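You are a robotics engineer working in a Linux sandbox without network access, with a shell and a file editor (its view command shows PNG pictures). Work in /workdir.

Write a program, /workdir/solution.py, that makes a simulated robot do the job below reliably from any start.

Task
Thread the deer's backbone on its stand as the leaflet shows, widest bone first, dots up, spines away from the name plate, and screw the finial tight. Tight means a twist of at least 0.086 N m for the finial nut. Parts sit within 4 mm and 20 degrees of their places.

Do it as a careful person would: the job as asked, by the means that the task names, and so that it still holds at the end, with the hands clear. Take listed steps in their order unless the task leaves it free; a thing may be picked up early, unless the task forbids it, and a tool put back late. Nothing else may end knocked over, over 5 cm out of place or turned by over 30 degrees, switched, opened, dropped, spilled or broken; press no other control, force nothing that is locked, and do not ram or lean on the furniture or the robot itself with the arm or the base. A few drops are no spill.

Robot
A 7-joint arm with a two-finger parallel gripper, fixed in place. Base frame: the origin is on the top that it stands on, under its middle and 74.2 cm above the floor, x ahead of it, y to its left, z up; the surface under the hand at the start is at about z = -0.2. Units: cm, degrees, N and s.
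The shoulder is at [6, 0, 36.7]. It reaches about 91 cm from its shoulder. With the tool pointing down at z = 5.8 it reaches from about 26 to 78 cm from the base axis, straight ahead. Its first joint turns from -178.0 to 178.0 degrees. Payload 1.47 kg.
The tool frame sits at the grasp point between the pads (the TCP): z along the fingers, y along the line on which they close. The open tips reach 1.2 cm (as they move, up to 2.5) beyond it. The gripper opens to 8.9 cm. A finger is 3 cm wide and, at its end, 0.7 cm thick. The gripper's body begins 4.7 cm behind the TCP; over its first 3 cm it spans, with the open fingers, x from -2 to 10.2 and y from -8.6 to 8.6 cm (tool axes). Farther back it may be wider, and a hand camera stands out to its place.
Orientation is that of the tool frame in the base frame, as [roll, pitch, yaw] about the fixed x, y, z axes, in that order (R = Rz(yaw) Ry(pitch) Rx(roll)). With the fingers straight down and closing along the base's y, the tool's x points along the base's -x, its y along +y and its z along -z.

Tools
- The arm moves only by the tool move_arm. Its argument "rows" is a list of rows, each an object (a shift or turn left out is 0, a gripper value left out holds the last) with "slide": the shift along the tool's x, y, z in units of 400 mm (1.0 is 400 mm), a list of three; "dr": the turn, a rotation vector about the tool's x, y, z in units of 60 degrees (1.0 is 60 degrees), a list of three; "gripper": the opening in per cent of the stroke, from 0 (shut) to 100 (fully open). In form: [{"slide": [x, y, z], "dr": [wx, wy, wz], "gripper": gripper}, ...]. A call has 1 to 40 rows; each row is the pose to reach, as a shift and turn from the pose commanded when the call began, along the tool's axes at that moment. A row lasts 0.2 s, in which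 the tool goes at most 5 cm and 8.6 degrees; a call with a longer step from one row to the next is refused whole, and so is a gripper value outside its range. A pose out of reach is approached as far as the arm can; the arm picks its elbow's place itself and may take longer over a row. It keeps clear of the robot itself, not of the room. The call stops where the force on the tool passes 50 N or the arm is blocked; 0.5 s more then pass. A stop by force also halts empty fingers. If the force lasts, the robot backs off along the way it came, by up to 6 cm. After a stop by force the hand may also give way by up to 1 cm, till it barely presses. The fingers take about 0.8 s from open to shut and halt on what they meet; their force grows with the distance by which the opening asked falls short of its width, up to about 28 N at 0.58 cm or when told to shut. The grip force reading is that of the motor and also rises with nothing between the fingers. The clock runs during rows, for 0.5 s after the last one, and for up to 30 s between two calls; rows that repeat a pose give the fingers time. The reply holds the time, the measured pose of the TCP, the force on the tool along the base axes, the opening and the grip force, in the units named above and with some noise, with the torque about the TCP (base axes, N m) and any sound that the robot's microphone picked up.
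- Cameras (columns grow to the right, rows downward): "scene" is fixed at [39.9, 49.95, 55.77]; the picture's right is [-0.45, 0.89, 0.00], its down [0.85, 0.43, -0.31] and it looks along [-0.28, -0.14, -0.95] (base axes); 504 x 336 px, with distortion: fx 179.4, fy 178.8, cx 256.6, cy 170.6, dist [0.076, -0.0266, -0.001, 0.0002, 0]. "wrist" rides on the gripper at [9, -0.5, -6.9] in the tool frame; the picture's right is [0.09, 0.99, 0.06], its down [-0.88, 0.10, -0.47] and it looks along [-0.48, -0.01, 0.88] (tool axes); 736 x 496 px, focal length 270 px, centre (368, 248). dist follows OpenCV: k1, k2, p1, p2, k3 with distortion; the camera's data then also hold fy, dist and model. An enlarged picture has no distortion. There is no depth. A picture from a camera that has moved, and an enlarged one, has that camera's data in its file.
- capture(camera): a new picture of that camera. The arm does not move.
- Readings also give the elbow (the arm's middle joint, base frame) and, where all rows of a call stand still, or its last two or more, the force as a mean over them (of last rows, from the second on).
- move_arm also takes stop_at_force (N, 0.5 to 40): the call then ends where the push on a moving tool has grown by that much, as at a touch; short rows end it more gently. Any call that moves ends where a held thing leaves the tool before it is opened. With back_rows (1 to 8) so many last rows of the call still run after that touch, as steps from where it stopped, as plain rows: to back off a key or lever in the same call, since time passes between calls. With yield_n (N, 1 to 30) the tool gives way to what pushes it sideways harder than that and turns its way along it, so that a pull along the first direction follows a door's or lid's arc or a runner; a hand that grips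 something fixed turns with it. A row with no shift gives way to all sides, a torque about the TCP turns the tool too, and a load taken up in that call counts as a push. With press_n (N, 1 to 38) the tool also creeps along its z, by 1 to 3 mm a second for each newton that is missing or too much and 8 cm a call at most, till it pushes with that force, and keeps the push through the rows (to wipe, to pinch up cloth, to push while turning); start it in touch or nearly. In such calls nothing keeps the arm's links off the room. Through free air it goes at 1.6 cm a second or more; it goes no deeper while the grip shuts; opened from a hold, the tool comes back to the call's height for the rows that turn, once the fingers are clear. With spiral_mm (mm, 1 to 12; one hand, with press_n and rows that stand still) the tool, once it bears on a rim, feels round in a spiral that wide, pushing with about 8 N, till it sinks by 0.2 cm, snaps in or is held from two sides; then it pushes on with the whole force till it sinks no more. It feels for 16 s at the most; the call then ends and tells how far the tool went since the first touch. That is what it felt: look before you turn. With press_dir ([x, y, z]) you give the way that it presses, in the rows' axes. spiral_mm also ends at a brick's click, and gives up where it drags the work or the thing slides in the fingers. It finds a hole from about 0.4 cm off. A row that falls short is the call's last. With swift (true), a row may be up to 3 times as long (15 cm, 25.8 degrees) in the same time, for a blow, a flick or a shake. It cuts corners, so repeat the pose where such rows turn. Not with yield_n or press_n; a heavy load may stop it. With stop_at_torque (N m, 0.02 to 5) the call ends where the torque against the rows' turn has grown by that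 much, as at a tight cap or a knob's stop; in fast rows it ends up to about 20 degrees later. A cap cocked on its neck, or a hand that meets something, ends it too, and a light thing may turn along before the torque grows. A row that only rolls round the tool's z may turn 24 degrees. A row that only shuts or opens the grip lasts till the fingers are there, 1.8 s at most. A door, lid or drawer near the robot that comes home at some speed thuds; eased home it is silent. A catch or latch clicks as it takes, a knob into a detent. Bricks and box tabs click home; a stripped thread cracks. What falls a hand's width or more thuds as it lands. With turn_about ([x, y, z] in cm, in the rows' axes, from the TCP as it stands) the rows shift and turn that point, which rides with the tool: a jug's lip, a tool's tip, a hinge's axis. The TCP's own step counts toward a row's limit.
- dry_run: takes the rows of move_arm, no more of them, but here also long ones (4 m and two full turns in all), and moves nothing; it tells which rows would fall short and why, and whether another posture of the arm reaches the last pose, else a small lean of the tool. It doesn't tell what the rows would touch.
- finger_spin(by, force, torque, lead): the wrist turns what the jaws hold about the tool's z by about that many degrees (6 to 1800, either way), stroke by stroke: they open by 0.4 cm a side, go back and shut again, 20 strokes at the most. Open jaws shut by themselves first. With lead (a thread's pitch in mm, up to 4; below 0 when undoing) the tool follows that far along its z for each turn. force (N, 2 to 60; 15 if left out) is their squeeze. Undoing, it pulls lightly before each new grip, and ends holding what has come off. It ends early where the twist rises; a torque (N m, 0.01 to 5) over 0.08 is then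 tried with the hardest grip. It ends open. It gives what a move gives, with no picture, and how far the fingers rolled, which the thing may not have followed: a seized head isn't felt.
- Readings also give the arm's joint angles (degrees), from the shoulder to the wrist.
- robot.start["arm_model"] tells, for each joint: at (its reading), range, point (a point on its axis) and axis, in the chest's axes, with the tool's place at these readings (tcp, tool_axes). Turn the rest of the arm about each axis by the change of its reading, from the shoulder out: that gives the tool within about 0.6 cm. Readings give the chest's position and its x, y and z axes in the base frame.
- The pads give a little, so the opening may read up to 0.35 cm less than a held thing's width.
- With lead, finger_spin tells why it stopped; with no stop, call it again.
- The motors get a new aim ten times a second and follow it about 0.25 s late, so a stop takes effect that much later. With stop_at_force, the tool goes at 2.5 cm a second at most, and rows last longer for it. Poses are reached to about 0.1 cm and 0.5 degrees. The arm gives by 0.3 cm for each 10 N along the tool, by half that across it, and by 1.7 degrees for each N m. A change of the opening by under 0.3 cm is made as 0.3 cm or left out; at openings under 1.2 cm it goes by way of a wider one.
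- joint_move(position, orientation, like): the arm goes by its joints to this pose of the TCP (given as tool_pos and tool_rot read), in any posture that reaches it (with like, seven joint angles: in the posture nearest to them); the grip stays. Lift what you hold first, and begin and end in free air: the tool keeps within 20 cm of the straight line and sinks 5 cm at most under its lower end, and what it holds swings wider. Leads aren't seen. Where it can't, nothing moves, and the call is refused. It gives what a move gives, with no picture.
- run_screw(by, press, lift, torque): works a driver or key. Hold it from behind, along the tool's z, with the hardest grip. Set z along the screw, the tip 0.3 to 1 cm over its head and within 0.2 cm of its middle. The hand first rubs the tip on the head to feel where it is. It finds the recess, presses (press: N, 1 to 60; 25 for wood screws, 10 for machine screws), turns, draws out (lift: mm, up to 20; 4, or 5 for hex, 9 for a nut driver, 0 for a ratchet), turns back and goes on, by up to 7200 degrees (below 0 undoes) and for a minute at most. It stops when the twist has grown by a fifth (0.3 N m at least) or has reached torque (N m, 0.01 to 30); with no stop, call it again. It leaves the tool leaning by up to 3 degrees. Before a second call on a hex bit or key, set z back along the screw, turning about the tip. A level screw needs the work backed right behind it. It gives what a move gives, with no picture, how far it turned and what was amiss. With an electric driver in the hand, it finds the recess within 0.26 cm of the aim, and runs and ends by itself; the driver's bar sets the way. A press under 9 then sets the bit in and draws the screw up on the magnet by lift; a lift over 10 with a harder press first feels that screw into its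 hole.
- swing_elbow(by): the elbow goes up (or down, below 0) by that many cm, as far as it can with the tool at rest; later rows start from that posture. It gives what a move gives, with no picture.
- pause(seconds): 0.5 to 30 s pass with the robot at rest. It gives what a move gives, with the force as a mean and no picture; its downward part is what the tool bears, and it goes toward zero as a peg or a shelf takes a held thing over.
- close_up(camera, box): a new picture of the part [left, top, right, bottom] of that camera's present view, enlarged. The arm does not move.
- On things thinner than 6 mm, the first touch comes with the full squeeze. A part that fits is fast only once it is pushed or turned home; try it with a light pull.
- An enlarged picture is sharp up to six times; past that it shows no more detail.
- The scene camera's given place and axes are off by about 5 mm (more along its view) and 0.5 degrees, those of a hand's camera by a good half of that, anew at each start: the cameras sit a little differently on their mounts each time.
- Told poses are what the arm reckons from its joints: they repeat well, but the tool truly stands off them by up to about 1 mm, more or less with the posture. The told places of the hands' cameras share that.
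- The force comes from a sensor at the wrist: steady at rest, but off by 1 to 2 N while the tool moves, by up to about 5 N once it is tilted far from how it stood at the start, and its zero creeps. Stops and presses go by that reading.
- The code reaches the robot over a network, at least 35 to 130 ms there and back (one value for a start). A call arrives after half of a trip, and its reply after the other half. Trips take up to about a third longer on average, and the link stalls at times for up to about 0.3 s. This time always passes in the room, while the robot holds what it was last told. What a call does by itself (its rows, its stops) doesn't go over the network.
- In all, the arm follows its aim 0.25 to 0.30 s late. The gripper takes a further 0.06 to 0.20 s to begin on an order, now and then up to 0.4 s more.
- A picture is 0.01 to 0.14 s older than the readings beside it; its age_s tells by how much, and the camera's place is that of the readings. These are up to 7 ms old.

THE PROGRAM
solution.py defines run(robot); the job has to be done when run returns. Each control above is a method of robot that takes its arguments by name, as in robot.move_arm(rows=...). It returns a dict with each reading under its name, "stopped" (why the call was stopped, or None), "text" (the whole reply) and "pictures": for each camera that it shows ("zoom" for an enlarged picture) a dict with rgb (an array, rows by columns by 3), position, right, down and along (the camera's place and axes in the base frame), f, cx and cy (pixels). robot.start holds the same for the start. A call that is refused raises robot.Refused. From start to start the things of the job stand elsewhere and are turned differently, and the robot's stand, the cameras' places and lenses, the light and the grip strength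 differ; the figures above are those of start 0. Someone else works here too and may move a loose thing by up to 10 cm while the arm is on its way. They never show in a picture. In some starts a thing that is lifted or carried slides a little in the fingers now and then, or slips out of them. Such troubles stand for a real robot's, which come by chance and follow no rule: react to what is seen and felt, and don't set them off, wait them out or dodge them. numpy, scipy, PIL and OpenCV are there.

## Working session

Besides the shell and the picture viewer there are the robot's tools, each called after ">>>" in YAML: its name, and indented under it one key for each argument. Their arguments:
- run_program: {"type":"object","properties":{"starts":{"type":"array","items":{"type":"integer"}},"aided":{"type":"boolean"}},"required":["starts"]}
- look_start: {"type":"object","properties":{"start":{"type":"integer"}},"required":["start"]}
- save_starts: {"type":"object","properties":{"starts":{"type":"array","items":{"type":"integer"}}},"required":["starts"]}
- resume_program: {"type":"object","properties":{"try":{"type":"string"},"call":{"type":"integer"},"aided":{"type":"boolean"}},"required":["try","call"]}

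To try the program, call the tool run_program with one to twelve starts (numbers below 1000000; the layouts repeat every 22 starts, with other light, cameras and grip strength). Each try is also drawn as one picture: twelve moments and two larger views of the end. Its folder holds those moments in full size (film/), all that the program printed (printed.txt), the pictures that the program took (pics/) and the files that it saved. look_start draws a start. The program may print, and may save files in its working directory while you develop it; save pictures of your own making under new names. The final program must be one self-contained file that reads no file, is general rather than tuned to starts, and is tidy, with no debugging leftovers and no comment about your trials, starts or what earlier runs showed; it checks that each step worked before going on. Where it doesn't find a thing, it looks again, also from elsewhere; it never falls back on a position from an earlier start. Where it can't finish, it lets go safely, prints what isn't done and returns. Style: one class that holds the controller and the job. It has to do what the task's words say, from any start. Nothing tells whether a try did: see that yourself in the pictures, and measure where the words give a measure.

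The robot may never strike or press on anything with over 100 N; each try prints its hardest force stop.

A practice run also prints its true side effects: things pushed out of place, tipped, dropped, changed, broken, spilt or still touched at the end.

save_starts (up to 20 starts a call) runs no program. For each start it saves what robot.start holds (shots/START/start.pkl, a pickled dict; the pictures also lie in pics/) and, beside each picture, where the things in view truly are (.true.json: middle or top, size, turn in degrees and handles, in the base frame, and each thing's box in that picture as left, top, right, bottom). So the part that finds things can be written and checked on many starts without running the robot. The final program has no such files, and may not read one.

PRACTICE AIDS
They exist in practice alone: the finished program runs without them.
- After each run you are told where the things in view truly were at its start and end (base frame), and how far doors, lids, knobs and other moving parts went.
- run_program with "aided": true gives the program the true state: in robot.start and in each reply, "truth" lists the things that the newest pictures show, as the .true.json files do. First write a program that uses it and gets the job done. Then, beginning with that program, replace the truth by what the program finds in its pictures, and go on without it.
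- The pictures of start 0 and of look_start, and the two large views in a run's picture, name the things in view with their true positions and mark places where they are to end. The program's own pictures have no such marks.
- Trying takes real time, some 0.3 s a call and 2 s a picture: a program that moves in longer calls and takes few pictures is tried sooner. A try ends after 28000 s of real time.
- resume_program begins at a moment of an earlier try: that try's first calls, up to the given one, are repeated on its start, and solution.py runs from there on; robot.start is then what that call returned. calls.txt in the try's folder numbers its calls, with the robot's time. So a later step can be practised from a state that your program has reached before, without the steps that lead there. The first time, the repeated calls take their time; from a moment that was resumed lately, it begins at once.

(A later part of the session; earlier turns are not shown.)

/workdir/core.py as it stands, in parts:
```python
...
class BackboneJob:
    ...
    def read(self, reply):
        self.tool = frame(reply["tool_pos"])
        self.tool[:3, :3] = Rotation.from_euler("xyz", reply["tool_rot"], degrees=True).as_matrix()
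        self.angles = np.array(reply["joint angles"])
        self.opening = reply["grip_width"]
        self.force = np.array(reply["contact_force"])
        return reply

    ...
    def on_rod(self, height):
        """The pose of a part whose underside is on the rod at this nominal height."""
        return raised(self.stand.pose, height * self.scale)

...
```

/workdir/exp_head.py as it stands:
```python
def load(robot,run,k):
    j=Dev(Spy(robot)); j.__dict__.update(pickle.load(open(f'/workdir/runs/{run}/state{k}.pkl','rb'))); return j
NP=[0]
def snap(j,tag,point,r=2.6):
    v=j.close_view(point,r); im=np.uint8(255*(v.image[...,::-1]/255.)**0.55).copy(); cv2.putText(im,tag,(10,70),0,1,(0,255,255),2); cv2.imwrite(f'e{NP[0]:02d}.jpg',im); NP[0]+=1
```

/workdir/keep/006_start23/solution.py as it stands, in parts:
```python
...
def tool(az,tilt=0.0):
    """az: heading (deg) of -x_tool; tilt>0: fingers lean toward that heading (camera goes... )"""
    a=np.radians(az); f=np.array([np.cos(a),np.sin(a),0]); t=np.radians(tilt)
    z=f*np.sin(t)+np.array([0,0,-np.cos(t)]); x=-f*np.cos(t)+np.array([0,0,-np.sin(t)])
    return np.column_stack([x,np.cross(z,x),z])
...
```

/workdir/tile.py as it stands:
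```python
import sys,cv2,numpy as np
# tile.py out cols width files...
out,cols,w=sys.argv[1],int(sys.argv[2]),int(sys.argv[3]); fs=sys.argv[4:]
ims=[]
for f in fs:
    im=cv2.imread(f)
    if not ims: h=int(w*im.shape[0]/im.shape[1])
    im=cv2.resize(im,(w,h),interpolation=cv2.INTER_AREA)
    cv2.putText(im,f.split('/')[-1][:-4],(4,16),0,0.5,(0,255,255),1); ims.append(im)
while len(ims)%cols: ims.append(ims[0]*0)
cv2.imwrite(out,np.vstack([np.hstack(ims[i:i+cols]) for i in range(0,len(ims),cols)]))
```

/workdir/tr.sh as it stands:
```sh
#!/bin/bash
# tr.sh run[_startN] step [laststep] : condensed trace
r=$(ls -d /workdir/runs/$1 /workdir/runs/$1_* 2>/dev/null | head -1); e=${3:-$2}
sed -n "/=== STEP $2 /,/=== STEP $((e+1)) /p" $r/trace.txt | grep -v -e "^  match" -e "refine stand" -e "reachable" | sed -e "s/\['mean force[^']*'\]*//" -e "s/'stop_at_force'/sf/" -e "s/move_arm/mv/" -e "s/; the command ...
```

>>> resume_program:
  try: "014_start14"
  call: 360

```text
start 14: the program ran to its end; ended at 514 s after 30 calls; force stops 0; side effects: bb finial is still touched; picture: runs/017_start14/film.png
truly, at the start (base frame, cm): red-dotted vertebra middle [73.4, 18.0, 0.5], turned 64.0 degrees; felt disc middle [36.9, -15.8, 1.4], turned -139.0 degrees; orange-dotted vertebra middle [16.9, -19.7, 0.5], turned -55.0 degrees; felt disc middle [33.3, -18.9, 1.4], turned -139.0 degrees; yellow-dotted vertebra middle [35.5, 14.5, 0.5], turned 89.0 degrees; felt disc middle [29.7, -22.1, 1.4], turned -139.0 degrees; green-dotted vertebra middle [60.6, 36.2, 0.5], turned 16.0 degrees; felt disc middle [26.0, -25.3, 1.4], turned -139.0 degrees; blue-dotted vertebra middle [49.1, 20.8, 0.5], turned -138.0 degrees; felt disc middle [22.4, -28.5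, 1.4], turned -139.0 degrees; purple-dotted vertebra middle [61.1, 10.4, 0.5], turned 111.0 degrees; finial nut middle [37.3, -4.8, 0.6], turned 47.0 degrees; backbone stand middle [43.6, 3.1, 8.0], turned -143.0 degrees
truly, at the end (base frame, cm): red-dotted vertebra middle [44.4, 2.0, 3.3], turned -143.0 degrees; orange-dotted vertebra middle [44.4, 2.0, 5.5], turned -143.0 degrees; yellow-dotted vertebra middle [44.3, 2.1, 7.8], turned -143.0 degrees; felt disc middle [43.6, 3.1, 11.1], turned -71.0 degrees; green-dotted vertebra middle [44.3, 2.1, 10.0], turned -143.0 degrees; felt disc middle [43.6, 3.1, 13.3], turned -33.0 degrees; blue-dotted vertebra middle [44.3, 2.2, 12.2], turned -143.0 degrees; purple-dotted vertebra middle [44.2, 2.2, 14.4], turned -143.0 degrees; finial nut middle [43.6, 3.1, 16.6], turned -154.0 degrees; backbone stand middle [43.6, 3.1, 8.0], turned -143.0 degrees; backbone leaflet middle [57.5, -19.3, 12.3], turned -147.0 degrees; disc board middle [29.7, -22.1, 0.8], turned -139.0 degrees
nut at [0.01 0.  ] h 18.26 F [ 0.   0.4 -0.7]
nut at [-0.02 -0.05] h 17.32 F [ 0.3  1.2 -0.8]
22.183847904205322
nut at [-0.02 -0.05] h 17.32 F [ 0.1  1.5 -0.8]
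nut at [-0.02 -0.07] h 17.33 F [ 0.1  1.5 -0.8]
calls 27
nut at [-0.02 -0.07] h 17.33 F [-1.3  1.   2.4]
torque: [-0.03, 0.0, 0.01]
grip_width: 2.3
grip_force: 28.2
joint angles: [3.4, -3.2, 0.8, 146.9, 1.8, 36.4, -124.4]
elbow: [9.6, 0.28, 66.3]
joints allow a turn about the tool's z of: [300.0, -50.0]
chest position: [-0.02, 0.01, 36.69]
chest axes: [[1.0, 0.0, 0.0], [0.0, 1.0, 0.0], [0.0, 0.0, 1.0]]
48.158671855926514
nut at [ 0.03 -0.08] h 17.21 F [-2.8  2.8  5. ]
clock: 513.3
tool_pos: [43.57, 3.09, 18.46]
tool_rot: [179.6, 1.0, -112.8]
contact_force: [-2.8, 2.8, 5.0]
torque: [0.0, 0.04, 0.0]
grip_width: 2.3
grip_force: 28.2
joint angles: [-3.8, -3.2, 8.2, 147.0, 2.6, 36.0, 115.1]
elbow: [9.61, 0.5, 66.2]
joints allow a turn about the tool's z of: [60.0, -290.0]
chest position: [-0.02, 0.01, 36.69]
chest axes: [[1.0, 0.0, 0.0001], [0.0, 1.0, 0.0], [-0.0001, 0.0, 1.0]]
74.58570766448975
```

```bash
cd /workdir && tail -6 runs/017_start14/calls.txt | cut -c1-150; cat > exp.py <<'EOF'
def run(robot):
    j=load(robot,'017_start14',20)
    def where():
        p=inv(j.stand.pose)@j.tool@j.held.in_hand; print('nut at',p[:2,3],'h %.2f'%(p[2,3]/j.scale),'F',j.force)
    t=time.time()
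    for by in (720,1800,1800):
        r=j.read(j.robot.finger_spin(by=by,force=15,torque=0.12,lead=0.7)); where(); print([l for l in r['text'].split('\n') if not l.startswith(('chest','elbow'))], {k:v for k,v in r.items() if k not in robot.start}); print(time.time()-t)
        snap(j,'turned',j.on_rod(18.5)[:3,3],3)
        if r['stopped']: break
EOF
cat core.py dev.py exp_head.py exp.py > solution.py; python3 tile.py v/a.png 2 700 runs/017_start14/e0*.jpg
```

```text
385 507.0 s pause
386 507.1 s close_up
387 507.2 s close_up
388 509.5 s move_arm
389 513.3 s move_arm
390 513.5 s close_up
```

View /workdir/v/a.png

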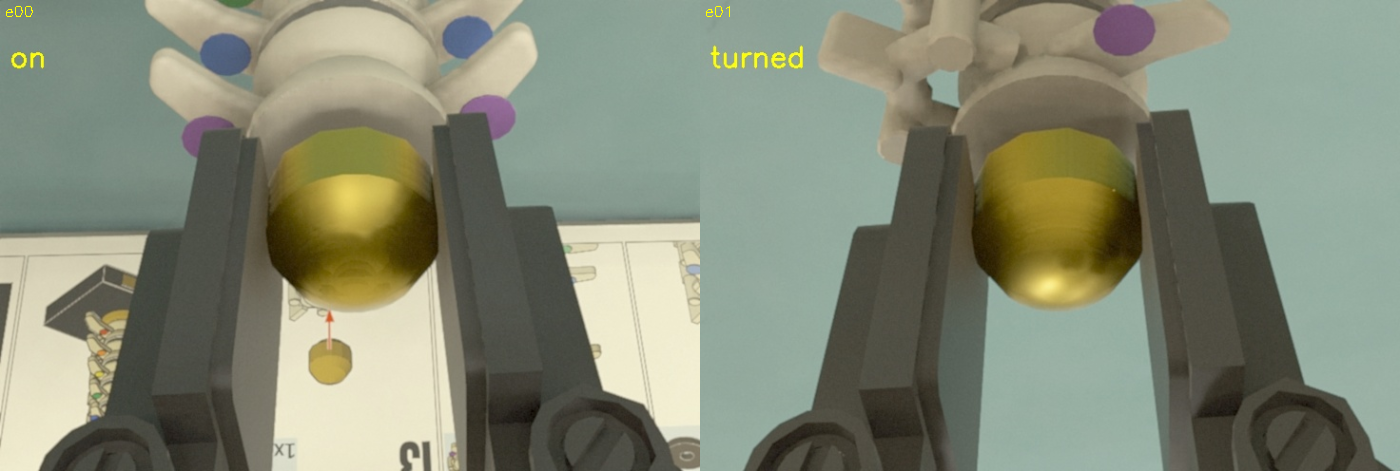

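>>> resume_program:
  try: "017_start14"
  call: 387

```text
start 14: the program ran to its end; ended at 642 s after 7 calls; force stops 0; side effects: none; picture: runs/018_start14/film.png
truly, at the start (base frame, cm): red-dotted vertebra middle [73.4, 18.0, 0.5], turned 64.0 degrees; felt disc middle [36.9, -15.8, 1.4], turned -139.0 degrees; orange-dotted vertebra middle [16.9, -19.7, 0.5], turned -55.0 degrees; felt disc middle [33.3, -18.9, 1.4], turned -139.0 degrees; yellow-dotted vertebra middle [35.5, 14.5, 0.5], turned 89.0 degrees; felt disc middle [29.7, -22.1, 1.4], turned -139.0 degrees; green-dotted vertebra middle [60.6, 36.2, 0.5], turned 16.0 degrees; felt disc middle [26.0, -25.3, 1.4], turned -139.0 degrees; blue-dotted vertebra middle [49.1, 20.8, 0.5], turned -138.0 degrees; felt disc middle [22.4, -28.5, 1.4], turned -139.0 degrees; purple-dotted vertebra middle [61.1, 10.4, 0.5], turned 111.0 degrees; finial nut middle [37.3, -4.8, 0.6], turned 47.0 degrees; backbone stand middle [43.6, 3.1, 8.0], turned -143.0 degrees
truly, at the end (base frame, cm): red-dotted vertebra middle [44.4, 2.0, 3.3], turned -143.0 degrees; orange-dotted vertebra middle [44.4, 2.0, 5.5], turned -143.0 degrees; yellow-dotted vertebra middle [44.3, 2.1, 7.7], turned -143.0 degrees; felt disc middle [43.6, 3.1, 11.1], turned -71.0 degrees; green-dotted vertebra middle [44.3, 2.1, 10.0], turned -143.0 degrees; felt disc middle [43.6, 3.1, 13.3], turned -33.0 degrees; blue-dotted vertebra middle [44.3, 2.2, 12.2], turned -143.0 degrees; purple-dotted vertebra middle [44.2, 2.2, 14.4], turned -143.0 degrees; finial nut middle [43.6, 3.1, 16.3], turned -38.0 degrees; backbone stand middle [43.6, 3.1, 8.0], turned -143.0 degrees; backbone leaflet middle [57.5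, -19.3, 12.3], turned -147.0 degrees; disc board middle [29.7, -22.1, 0.8], turned -139.0 degrees
nut at [0.03 0.  ] h 17.08 F [-0.3  0.4  0.1]
['clock: 547.6', 'tool_pos: [43.55, 3.04, 18.34]', 'tool_rot: [-179.0, 0.9, -52.9]', 'contact_force: [-0.3, 0.4, 0.1]', 'mean force: [-0.37, 0.43, 0.01]', 'torque: [-0.06, -0.05, 0.0]', 'grip_width: 3.53', 'grip_force: 0.0', 'joint angles: [-0.6, -3.2, 4.7, 147.4, 2.8, 35.4, 54.8]', 'fingers rolled: 720.0', 'strokes: 5'] {'mean force': [-0.37, 0.43, 0.01], 'fingers rolled': 720.0, 'strokes': 5}
145.02467322349548
nut at [ 0.06 -0.12] h 16.78 F [-0.6  0.7 -0.7]
['clock: 609.2', 'tool_pos: [43.53, 3.05, 18.06]', 'tool_rot: [178.9, 0.6, -152.6]', 'contact_force: [-0.6, 0.7, -0.7]', 'mean force: [-0.65, 0.49, -0.52]', 'torque: [-0.1, -0.1, 0.0]', 'grip_width: 3.53', 'grip_force: 0.1', 'joint angles: [-3.4, -2.6, 7.6, 147.3, 2.7, 35.2, 154.6]', 'fingers rolled: 1000.0', 'strokes: 7'] {'mean force': [-0.65, 0.49, -0.52], 'fingers rolled': 1000.0, 'strokes': 7}
345.2238416671753
nut at [0. 0.] h 16.71 F [-0.4  0.1 -0.3]
['clock: 641.6', 'tool_pos: [43.52, 3.04, 18.0]', 'tool_rot: [-178.7, -0.2, -14.9]', 'contact_force: [-0.4, 0.1, -0.3]', 'mean force: [-0.45, 0.18, -0.09]', 'torque: [-0.02, -0.07, 0.0]', 'grip_width: 3.38', 'grip_force: 0.1', 'joint angles: [1.6, -2.8, 2.7, 147.8, 2.3, 34.4, 17.2]', 'fingers rolled: 183.0', 'strokes: 4', 'stopped: the twist at the wrist rose to the torque asked for'] {'mean force': [-0.45, 0.18, -0.09], 'fingers rolled': 183.0, 'strokes': 4}
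616.6164336204529
```

```bash
cd /workdir && tail -3 runs/018_start14/calls.txt | cut -c1-150; cat > exp.py <<'EOF'
def run(robot):
    j=load(robot,'017_start14',20)
    j.read(robot.start); j.aim=j.tool
    t=time.time()
    r=j.robot.move_arm(rows=[{'gripper':0}]*2); print(r['torque'],r['contact_force'],r['grip_width'],r['tool_rot'])
    for k in range(26):
        r=j.robot.move_arm(rows=[{'dr':[0,0,(1.5 if k<6 else 5)/60]}]); print(k,r['torque'],r['contact_force'],r['grip_width'],r['tool_rot'][2],r.get('heard'),r['stopped'])
    print(time.time()-t)
EOF
cat core.py dev.py exp_head.py exp.py > solution.py
```

```text
392 609.3 s close_up
393 641.6 s finger_spin
394 641.7 s close_up
```

>>> resume_program:
  try: "018_start14"
  call: 393

```text
start 14: the program ran to its end; ended at 666 s after 28 calls; force stops 0; side effects: bb finial is still touched; picture: runs/019_start14/film.png
truly, at the start (base frame, cm): red-dotted vertebra middle [73.4, 18.0, 0.5], turned 64.0 degrees; felt disc middle [36.9, -15.8, 1.4], turned -139.0 degrees; orange-dotted vertebra middle [16.9, -19.7, 0.5], turned -55.0 degrees; felt disc middle [33.3, -18.9, 1.4], turned -139.0 degrees; yellow-dotted vertebra middle [35.5, 14.5, 0.5], turned 89.0 degrees; felt disc middle [29.7, -22.1, 1.4], turned -139.0 degrees; green-dotted vertebra middle [60.6, 36.2, 0.5], turned 16.0 degrees; felt disc middle [26.0, -25.3, 1.4], turned -139.0 degrees; blue-dotted vertebra middle [49.1, 20.8, 0.5], turned -138.0 degrees; felt disc middle [22.4, -28.5, 1.4], turned -139.0 degrees; purple-dotted vertebra middle [61.1, 10.4, 0.5], turned 111.0 degrees; finial nut middle [37.3, -4.8, 0.6], turned 47.0 degrees; backbone stand middle [43.6, 3.1, 8.0], turned -143.0 degrees
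truly, at the end (base frame, cm): red-dotted vertebra middle [44.4, 2.0, 3.3], turned -144.0 degrees; orange-dotted vertebra middle [44.4, 2.0, 5.5], turned -144.0 degrees; yellow-dotted vertebra middle [44.3, 2.1, 7.7], turned -144.0 degrees; felt disc middle [43.6, 3.1, 11.1], turned -73.0 degrees; green-dotted vertebra middle [44.2, 2.1, 10.0], turned -144.0 degrees; felt disc middle [43.6, 3.1, 13.3], turned -35.0 degrees; blue-dotted vertebra middle [44.2, 2.2, 12.2], turned -145.0 degrees; purple-dotted vertebra middle [44.2, 2.2, 14.4], turned -145.0 degrees; finial nut middle [43.6, 3.1, 16.3], turned -93.0 degrees; backbone stand middle [43.6, 3.1, 8.0], turned -144.0 degrees; backbone leaflet middle [57.5, -19.3, 12.3], turned -147.0 degrees; disc board middle [29.7, -22.1, 0.8], turned -139.0 degrees
[-0.04, -0.07, 0.0] [-0.6, 0.2, 0.1] 2.23 [-178.7, -0.2, -14.9]
0 [-0.07, -0.1, 0.11] [-0.6, 0.0, -0.3] 2.23 -16.2 None None
1 [-0.08, -0.13, 0.08] [-0.6, 0.4, -0.3] 2.23 -17.6 None None
2 [-0.05, -0.07, 0.09] [-0.5, 0.1, 0.1] 2.23 -19.0 None None
3 [-0.04, -0.12, 0.15] [-1.0, 0.2, 0.3] 2.23 -20.5 None None
4 [-0.02, -0.07, 0.11] [-0.3, 0.0, -0.4] 2.23 -22.0 None None
5 [-0.08, -0.03, 0.15] [-0.3, 0.4, 0.0] 2.23 -23.5 None None
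6 [-0.03, -0.02, 0.15] [-0.1, 0.2, -0.2] 2.23 -28.5 None None
7 [-0.23, -0.01, 0.15] [-0.3, 0.3, -0.2] 2.23 -33.4 None None
8 [-0.06, -0.05, 0.17] [-0.3, 0.1, -0.3] 2.2 -38.5 None None
9 [-0.06, -0.15, 0.19] [-0.3, -0.3, -0.2] 2.2 -43.3 None None
10 [-0.04, -0.04, 0.19] [0.0, -0.1, 0.1] 2.23 -48.3 None None
11 [-0.02, -0.05, 0.21] [-0.3, -0.3, -0.2] 2.23 -53.2 None None
12 [-0.09, -0.04, 0.19] [-0.4, 0.2, 0.3] 2.23 -58.2 None None
13 [-0.03, -0.07, 0.2] [-0.6, -0.1, 0.0] 2.23 -63.3 None None
14 [-0.07, 0.02, 0.25] [0.0, 0.3, 0.1] 2.23 -68.4 None None
15 [-0.1, -0.08, 0.22] [-0.7, 0.5, 0.0] 2.27 -73.2 None None
16 [-0.04, -0.05, 0.17] [-0.5, 0.2, 0.0] 2.3 -78.6 None None
17 [0.0, -0.01, 0.12] [-0.1, 0.1, -0.1] 2.3 -83.6 None None
18 [-0.07, -0.06, 0.1] [-0.5, 0.3, 0.2] 2.3 -88.6 None None
19 [-0.08, -0.03, 0.06] [-0.4, 0.5, 0.0] 2.27 -93.7 None None
20 [-0.01, -0.15, 0.05] [-0.6, -0.2, -0.5] 2.27 -98.6 None None
21 [0.03, -0.2, 0.03] [-0.3, 0.0, -0.1] 2.27 -103.9 None None
22 [-0.04, -0.12, 0.19] [-0.8, -1.0, 0.1] 2.23 -108.2 None None
23 [-0.08, -0.09, 0.26] [-0.5, -0.1, 0.0] 2.23 -113.1 None None
24 [0.01, -0.01, 0.23] [-0.2, 0.1, 0.0] 2.2 -118.3 None None
25 [-0.03, 0.01, 0.26] [0.1, 0.1, 0.2] 2.27 -123.3 None None
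645.868057012558
```

```bash
cd /workdir
./tr.sh 014_start17 4 | head -40; grep -n -e "^=== " -e "^< thread" -e "^< is_seated" -e "^< pick" -e "^held False" -e STOP -e "heard" runs/014_start18/trace.txt | cut -c1-200
```

```text
=== STEP 4 after call 99
> add bone 1
> fetch bone 1
> pick bone1 [24.93 -9.27 -0.16] yaw 43.4 [1]
   #100 t125.9 mv 2  [38.92, 33.49, 24.32] F [0.1, 0.0, -0.2] Tz 0.0 w 2.21 0.0  
   #101 t129.1 joint_move   [47.01, -0.79, 12.67] F [0.1, 0.0, -0.2] Tz -0.01 w 2.21 0.1 q [ 34  11 -32 147 -56  17 -10]  
   #102 t132.2 joint_move   [21.92, -6.1, 7.68] F [0.2, 0.1, 0.0] Tz 0.0 w 2.21 0.1 q [  36   19  -78  171 -105  -19  111]  
   #103 t133.3 pause  {'seconds': 0.5} [21.94, -6.12, 7.67] F [0.1, 0.1, -0.1] Tz 0.0 w 2.21 0.0  
  refine bone pic[49] q0.84 [25.   -9.24 -0.15] yaw 43.4 d [0.07 0.03 0.01]
< inspect bone1 [25.   -9.24 -0.16] yaw 43.4 (0.8s)
> lift bone1 [25.   -9.24 -0.16] yaw 43.4 
   #105 t134.7 mv 3  [22.01, -6.06, 5.11] F [0.2, 0.2, 0.1] Tz 0.0 w 2.21 0.0  
   #106 t136.9 mv 8 {sf: 5} [22.0, -6.08, 2.62] F [0.0, 0.2, -0.1] Tz 0.0 w 2.21 0.1  
   #107 t138.3 mv 2  [22.01, -6.09, 2.62] F [0.0, 0.1, -0.2] Tz 0.0 w 0.36 25.1  
   #108 t140.3 mv 7  [22.02, -6.1, 4.01] F [0.0, 0.2, -0.4] Tz -0.01 w 0.36 25.5  
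   #109 t141.9 mv 5  [21.98, -6.06, 7.66] F [0.2, 0.2, -0.5] Tz 0.0 w 0.36 25.4  
  refine bone pic[50] q0.95 [24.99 -9.23  4.87] yaw 43.7 d [ 0.05 -0.03  0.03]
held True ([4.399, -0.017, 2.753], 'axis', array([-0.12, -0.01]))
< lift True (8.2s)
< pick  (14.5s)
< fetch None (14.5s)
> thread 5.199999999999999
   REFUSED joint_move {'position': [47.67024810566024, -0.7390865574324437, 13.66284397072593], 'orientation': [157.25867097665855, 10.77310639810327, 62.39409048428216],
< locate_rod False (0.6s)
< thread False (0.6s)
> thread 5.199999999999999
   REFUSED joint_move {'position': [47.67024810566024, -0.7390865574324437, 13.66284397072593], 'orientation': [157.25867097665855, 10.77310639810327, 62.39409048428216],
< locate_rod False (0.7s)
< thread False (0.7s)
> thread 5.199999999999999
   REFUSED joint_move {'position': [47.67024810566024, -0.7390865574324437, 13.66284397072593], 'orientation': [157.25867097665855, 10.77310639810327, 62.39409048428216],
< locate_rod False (0.6s)
< thread False (0.6s)
> thread 5.199999999999999
   REFUSED joint_move {'position': [47.67024810566024, -0.7390865574324437, 13.66284397072593], 'orientation': [157.25867097665855, 10.77310639810327, 62.39409048428216],
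< locate_rod False (0.6s)
< thread False (0.6s)
212:=== STEP 2 after call 64
233:< pick  (13.9s)
258:< thread True (29.4s)
262:< is_seated True (1.5s)
264:=== STEP 3 after call 91
276:< pick None (3.6s)
295:< pick  (11.5s)
316:   #117 t129.9 move_arm 12 {'stop_at_force': 5} [44.68, -10.27, 14.25] F [-0.8, 0.0, -0.2] Tz 0.0 w 2.57 1.3 STOP stopped in row 9: the force on the tool changed by as much as was asked; the comma
318:< thread False (25.8s)
338:held False None
339:< thread False (11.5s)
360:< pick  (13.7s)
384:< thread True (25.5s)
388:< is_seated True (1.5s)
390:=== STEP 4 after call 154
411:< pick  (13.1s)
436:< thread True (32.5s)
440:< is_seated True (1.4s)
442:=== STEP 5 after call 181
463:< pick  (12.1s)
487:< thread True (29.3s)
491:< is_seated True (1.8s)
493:=== STEP 6 after call 207
515:< pick  (13.0s)
540:< thread True (26.2s)
544:< is_seated True (1.4s)
546:=== STEP 7 after call 235
567:< pick  (12.3s)
591:< thread True (32.0s)
595:< is_seated True (1.6s)
597:=== STEP 8 after call 261
617:< pick None (9.3s)
635:< pick None (8.1s)
653:< pick None (8.4s)
671:< pick None (8.1s)
691:< pick  (9.6s)
721:< pick  (10.0s)
742:   #336 t419.2 move_arm 19 {'stop_at_force': 4} [47.38, -6.86, 18.3] F [-0.3, -0.3, -0.1] Tz -0.02 w 0.41 25.7 STOP stopped in row 16: the force on the tool changed by as much as was asked; the co
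744:< thread False (16.9s)
767:< thread True (24.8s)
771:< is_seated True (1.5s)
773:=== STEP 9 after call 353
794:< pick  (11.9s)
818:< thread True (22.1s)
822:< is_seated True (1.8s)
824:=== STEP 10 after call 379
848:held False None
852:< pick None (13.5s)
862:< pick None (2.8s)
929:< pick  (13.4s)
972:held False None
976:< pick None (13.7s)
985:< pick None (4.6s)
1055:< pick  (11.3s)
1079:< thread True (31.4s)
1083:< is_seated True (1.4s)
1085:=== STEP 11 after call 489
1670:< pick None (0.0s)
1674:< pick None (0.0s)
1678:< pick None (0.0s)
1682:< pick None (0.0s)
1686:< pick None (0.0s)
1690:< pick None (0.0s)
1694:< pick None (0.0s)
1698:< pick None (0.0s)
1702:< pick None (0.0s)
1706:< pick None (0.0s)
```

```bash
cd /workdir && grep REFUSED runs/014_start17/trace.txt | head -1 | cut -c170-; grep -h REFUSED runs/0*/trace.txt | sed 's/.*\]}//' | sort | uniq -c; ./tr.sh 014_start18 3 | sed -n 1,66p; ./tr.sh 014_start18 8 | sed -n 1,36p
```

```text
, 'like': [37.80291310764904, 10.450502961027574, -35.849897949419656, 146.85142663722027, -55.99790209518807, 17.145148545907393, -8.442292326466763]} it found no way there; nothing moved
     10  it found no way there; nothing moved
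=== STEP 3 after call 91
> add disc 0
> fetch disc 0
> pick disc0 [ 61.44 -13.39  -0.35] yaw 0.0 [12]
   #92 t98.9 mv 2  [44.15, -3.62, 24.16] F [-0.6, -0.5, -0.1] Tz 0.0 w 3.67 0.1  
   #93 t101.1 joint_move   [61.52, -13.4, 7.17] F [-0.4, -0.1, 0.0] Tz 0.0 w 3.67 0.0 q [-13  41   0 103   0  36  54]  
   #94 t102.2 pause  {'seconds': 0.5} [61.48, -13.36, 7.18] F [-0.5, -0.3, 0.1] Tz 0.0 w 3.67 0.0  
  refine disc pic[55] q0.92 [ 61.2  -13.38   1.22] yaw 0.0 d [ 0.06  0.04 -0.03]
< inspect disc0 [ 61.2  -13.4    1.25] yaw 110.0 (0.7s)
< pick None (3.6s)
> pick disc0 [ 61.2  -13.4    1.25] yaw 20.0 [16]
   #96 t103.4 mv 2  [61.48, -13.36, 7.18] F [-0.7, -0.2, 0.0] Tz 0.0 w 3.67 0.0  
   #97 t104.7 joint_move   [61.14, -13.43, 8.47] F [-0.7, -0.1, 0.0] Tz 0.0 w 3.67 0.1 q [-13  39  -1 104   0  36  34]  
   #98 t105.8 pause  {'seconds': 0.5} [61.16, -13.43, 8.44] F [-0.7, 0.0, -0.2] Tz 0.0 w 3.67 0.1  
  refine disc pic[56] q0.93 [ 61.17 -13.4    1.23] yaw 0.0 d [-0.03  0.01 -0.02]
< inspect disc0 [ 61.18 -13.4    1.25] yaw 112.0 (0.7s)
> lift disc0 [ 61.18 -13.4    1.25] yaw 22.0 
   #100 t107.2 mv 3  [61.19, -13.43, 6.01] F [-0.5, -0.2, 0.1] Tz 0.0 w 3.67 0.0  
   #101 t109.4 mv 8 {sf: 5} [61.17, -13.38, 3.45] F [-0.7, -0.2, 0.2] Tz 0.0 w 3.67 0.1  
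   #102 t110.7 mv 2  [61.18, -13.38, 3.46] F [-0.4, -0.1, 0.1] Tz 0.01 w 2.64 3.7  
   #103 t112.8 mv 7  [61.14, -13.4, 4.81] F [-0.2, -0.3, -0.1] Tz 0.0 w 2.64 3.2  
   #104 t114.4 mv 5  [61.16, -13.4, 8.45] F [-0.3, -0.2, 0.0] Tz 0.01 w 2.64 3.3  
  refine disc pic[57] q0.95 [ 61.19 -13.41   6.24] yaw 22.0 tilt 0.3 d [-0.    0.01 -0.01]
held True ([0.001, 0.009, 2.225], 'axis', array([ 0.32, -0.35]))
< lift True (8.5s)
< pick  (11.5s)
< fetch None (15.2s)
> thread 4.699999999999999
   #106 t117.1 joint_move   [44.15, -3.55, 24.26] F [-0.3, 0.0, 0.1] Tz 0.0 w 2.64 3.4 q [ -6 -10   0 142   0  47 122]  
< inspect stand0 [ 44.82 -10.28  -0.35] yaw 142.6 (0.9s)
   #109 t119.0 mv 5  [51.43, -9.11, 24.23] F [-0.5, -0.1, 0.0] Tz 0.01 w 2.64 4.1  
  refine tip pic[59, 60] q0.81 [ 44.71 -10.29  -0.29] yaw -37.4 d [ 0.02 -0.02 -0.05]
< locate_rod True (8.2s)
  refine disc pic[61] q0.92 [51.39 -9.09 22.  ] yaw -59.6 d [-0.01 -0.01  0.05]
held True ([0.018, 0.013, 2.179], 'axis', array([ 0.02, -0.15]))
   #112 t120.8 mv 4  [44.75, -10.26, 21.73] F [-0.3, -0.2, 0.1] Tz 0.0 w 2.64 3.4  
   #113 t121.9 mv 2  [44.68, -10.23, 19.28] F [-0.4, 0.0, 0.1] Tz 0.0 w 2.64 3.5  
  refine disc pic[62] q0.98 [ 44.67 -10.22  17.08] yaw -60.1 d [ 0.01  0.01 -0.01]
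held True ([0.004, 0.009, 2.189], 'axis', array([ 0.19, -0.09]))
   #115 t123.0 mv 2  [44.75, -10.28, 19.17] F [-0.4, 0.0, 0.3] Tz -0.01 w 2.64 3.6  
< lowest_height 11.5 (0.0s)
   #116 t127.5 mv 19 {sf: 4} [44.72, -10.28, 17.07] F [-0.6, -0.4, 0.2] Tz 0.0 w 2.59 2.5  
   #117 t129.9 mv 12 {sf: 5} [44.68, -10.27, 14.25] F [-0.8, 0.0, -0.2] Tz 0.0 w 2.57 1.3 STOP stopped in row 9: the force on the tool changed by as much as was asked
   #118 t131.9 mv 7  [44.68, -10.27, 22.19] F [-0.4, -0.2, 0.1] Tz 0.0 w 2.52 0.5  
< thread False (25.8s)
> thread 4.699999999999999
   #119 t133.8 joint_move   [44.12, -3.58, 24.17] F [-0.6, -0.1, 0.0] Tz 0.0 w 2.52 0.1 q [ -6 -10   0 142   0  47 122]  
< inspect stand0 [ 44.67 -10.39  -0.35] yaw 142.7 (0.7s)
   #122 t136.4 mv 5  [51.26, -9.07, 24.19] F [-0.6, -0.1, 0.4] Tz -0.01 w 2.52 0.5  
  refine tip pic[64, 65] q0.77 [ 44.74 -10.3   -0.36] yaw -37.3 d [ 0.03 -0.   -0.07]
< locate_rod True (7.2s)
  refine disc pic[66] q0.36 [50.9  -9.55 22.59] yaw -59.8 tilt 4.7 d [-0.39 -0.46  0.61]
  refine disc pic[66] q0.42 [51.93 -9.19 21.3 ] yaw -59.7 tilt 11.6 d [ 0.53  0.57 -0.68]
held True ([-0.315, -0.547, 2.869], 'axis', array([10.9 , -4.49]))
   #125 t138.2 mv 4  [44.3, -9.66, 22.26] F [-0.2, -0.2, 0.2] Tz 0.0 w 2.52 0.6  
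   #126 t139.2 mv 2  [44.2, -9.59, 19.85] F [-0.5, -0.2, 0.0] Tz 0.01 w 2.52 0.4  
  refine disc pic[67] q0.25 [44.78 -9.96 16.71] yaw -60.9 tilt 16.3 d [ 0.09  0.3  -0.32]
  refine disc pic[67] q0.28 [44.25 -9.51 18.05] yaw -60.7 tilt 11.0 d [-0.57 -0.52  1.01]
held False None
< thread False (11.5s)
> fetch disc 0
> pick disc0 [ 63.01 -17.97   1.24] yaw 112.0 [24]
   #128 t140.8 mv 2  [44.21, -9.58, 19.86] F [-0.3, -0.3, 0.0] Tz 0.01 w 3.67 0.0  
   #129 t142.0 joint_move   [44.21, -9.51, 25.99] F [-0.4, -0.2, 0.0] Tz 0.02 w 3.72 0.0 q [ -7  -8  -2 138 -15  53 129]  
   #130 t143.9 joint_move   [63.06, -17.93, 8.44] F [-0.7, -0.2, 0.3] Tz 0.0 w 3.72 0.0 q [-17  44   0  96   0  40  73]  
   #131 t145.0 pause  {'seconds': 0.5} [63.02, -17.9, 8.45] F [-0.4, -0.1, 0.2] Tz 0.0 w 3.72 0.2  
=== STEP 8 after call 261
> add bone 3
> fetch bone 3
> pick bone3 [51.65 -1.1  -0.35] yaw -49.3 [9]
   #262 t325.9 mv 2  [44.18, -3.57, 24.15] F [-0.1, -0.4, 0.2] Tz 0.0 w 3.72 0.0  
   #263 t327.5 joint_move   [53.85, 0.72, 7.99] F [0.0, -0.4, 0.4] Tz -0.01 w 3.72 0.1 q [  4  31  -1 118  -9  39 149]  
   #264 t328.6 pause  {'seconds': 0.5} [53.82, 0.73, 7.98] F [0.0, -0.5, 0.1] Tz -0.01 w 3.72 0.1  
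  refine bone pic[108] q0.97 [51.6  -1.11 -0.37] yaw -49.6 d [-0.06 -0.02 -0.02]
< inspect bone3 [51.59 -1.12 -0.35] yaw -49.6 (0.7s)
> lift bone3 [51.59 -1.12 -0.35] yaw -49.6 
   #266 t330.2 mv 3  [53.72, 0.76, 5.47] F [0.0, -0.2, 0.2] Tz -0.01 w 3.72 0.0  
   #267 t332.4 mv 8 {sf: 5} [53.77, 0.78, 2.94] F [0.0, -0.3, 0.4] Tz 0.0 w 3.72 0.0  
   #268 t334.1 mv 2  [53.92, 0.83, 3.18] F [1.2, 0.5, 4.1] Tz 0.0 w 0.36 25.6  
   #269 t335.9 mv 2  [53.89, 0.82, 3.17] F [-0.1, -0.5, 0.4] Tz 0.0 w 3.67 0.1  
   #270 t337.4 mv 4  [53.73, 0.74, 7.98] F [0.0, -0.5, 0.1] Tz -0.01 w 3.67 0.0  
< lift False (5.7s)
< pick None (9.3s)
> pick bone3 [51.59 -1.12 -0.35] yaw -49.6 [9]
   #271 t338.5 mv 2  [53.74, 0.73, 7.97] F [0.0, -0.4, 0.3] Tz -0.01 w 3.67 0.1  
   #272 t339.4 joint_move   [53.74, 0.74, 7.97] F [0.0, -0.3, 0.5] Tz -0.01 w 3.67 0.0 q [  4  31  -1 119  -9  38 150]  
   #273 t340.4 pause  {'seconds': 0.5} [53.74, 0.74, 7.97] F [0.0, -0.3, 0.3] Tz -0.01 w 3.67 0.0  
  refine bone pic[109] q0.91 [51.32 -1.38 -0.39] yaw -49.6 d [-0.05 -0.07 -0.03]
< inspect bone3 [51.31 -1.39 -0.35] yaw -49.6 (0.7s)
> lift bone3 [51.31 -1.39 -0.35] yaw -49.6 
   #275 t341.9 mv 3  [53.43, 0.48, 5.45] F [0.0, -0.4, 0.6] Tz -0.01 w 3.67 0.1  
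   #276 t344.1 mv 8 {sf: 5} [53.43, 0.48, 2.95] F [0.0, -0.3, 0.3] Tz -0.01 w 3.67 0.1  
   #277 t345.8 mv 2  [53.67, 0.46, 3.3] F [1.1, -0.4, 6.0] Tz -0.02 w 0.0 23.0  
   #278 t347.6 mv 2  [53.67, 0.45, 3.33] F [-0.1, -0.4, 0.3] Tz -0.01 w 3.67 0.0  
   #279 t349.1 mv 4  [53.52, 0.49, 7.99] F [-0.1, -0.5, 0.0] Tz -0.01 w 3.67 0.0  
< lift False (5.5s)
< pick None (8.1s)
> pick bone3 [51.31 -1.39 -0.35] yaw -49.6 [8]
   #280 t350.2 mv 2  [53.49, 0.49, 7.97] F [-0.1, -0.5, 0.0] Tz -0.01 w 3.67 0.1  
   #281 t351.1 joint_move   [53.48, 0.52, 7.97] F [0.0, -0.7, 0.3] Tz -0.02 w 3.67 0.1 q [  3  31   0 119 -10  38 150]  
   #282 t352.2 pause  {'seconds': 0.5} [53.49, 0.49, 7.97] F [0.2, -0.7, 0.4] Tz -0.02 w 3.67 0.0  
  refine bone pic[110] q0.94 [50.48 -1.82 -0.36] yaw -55.9 d [-0.06  0.03 -0.  ]
```

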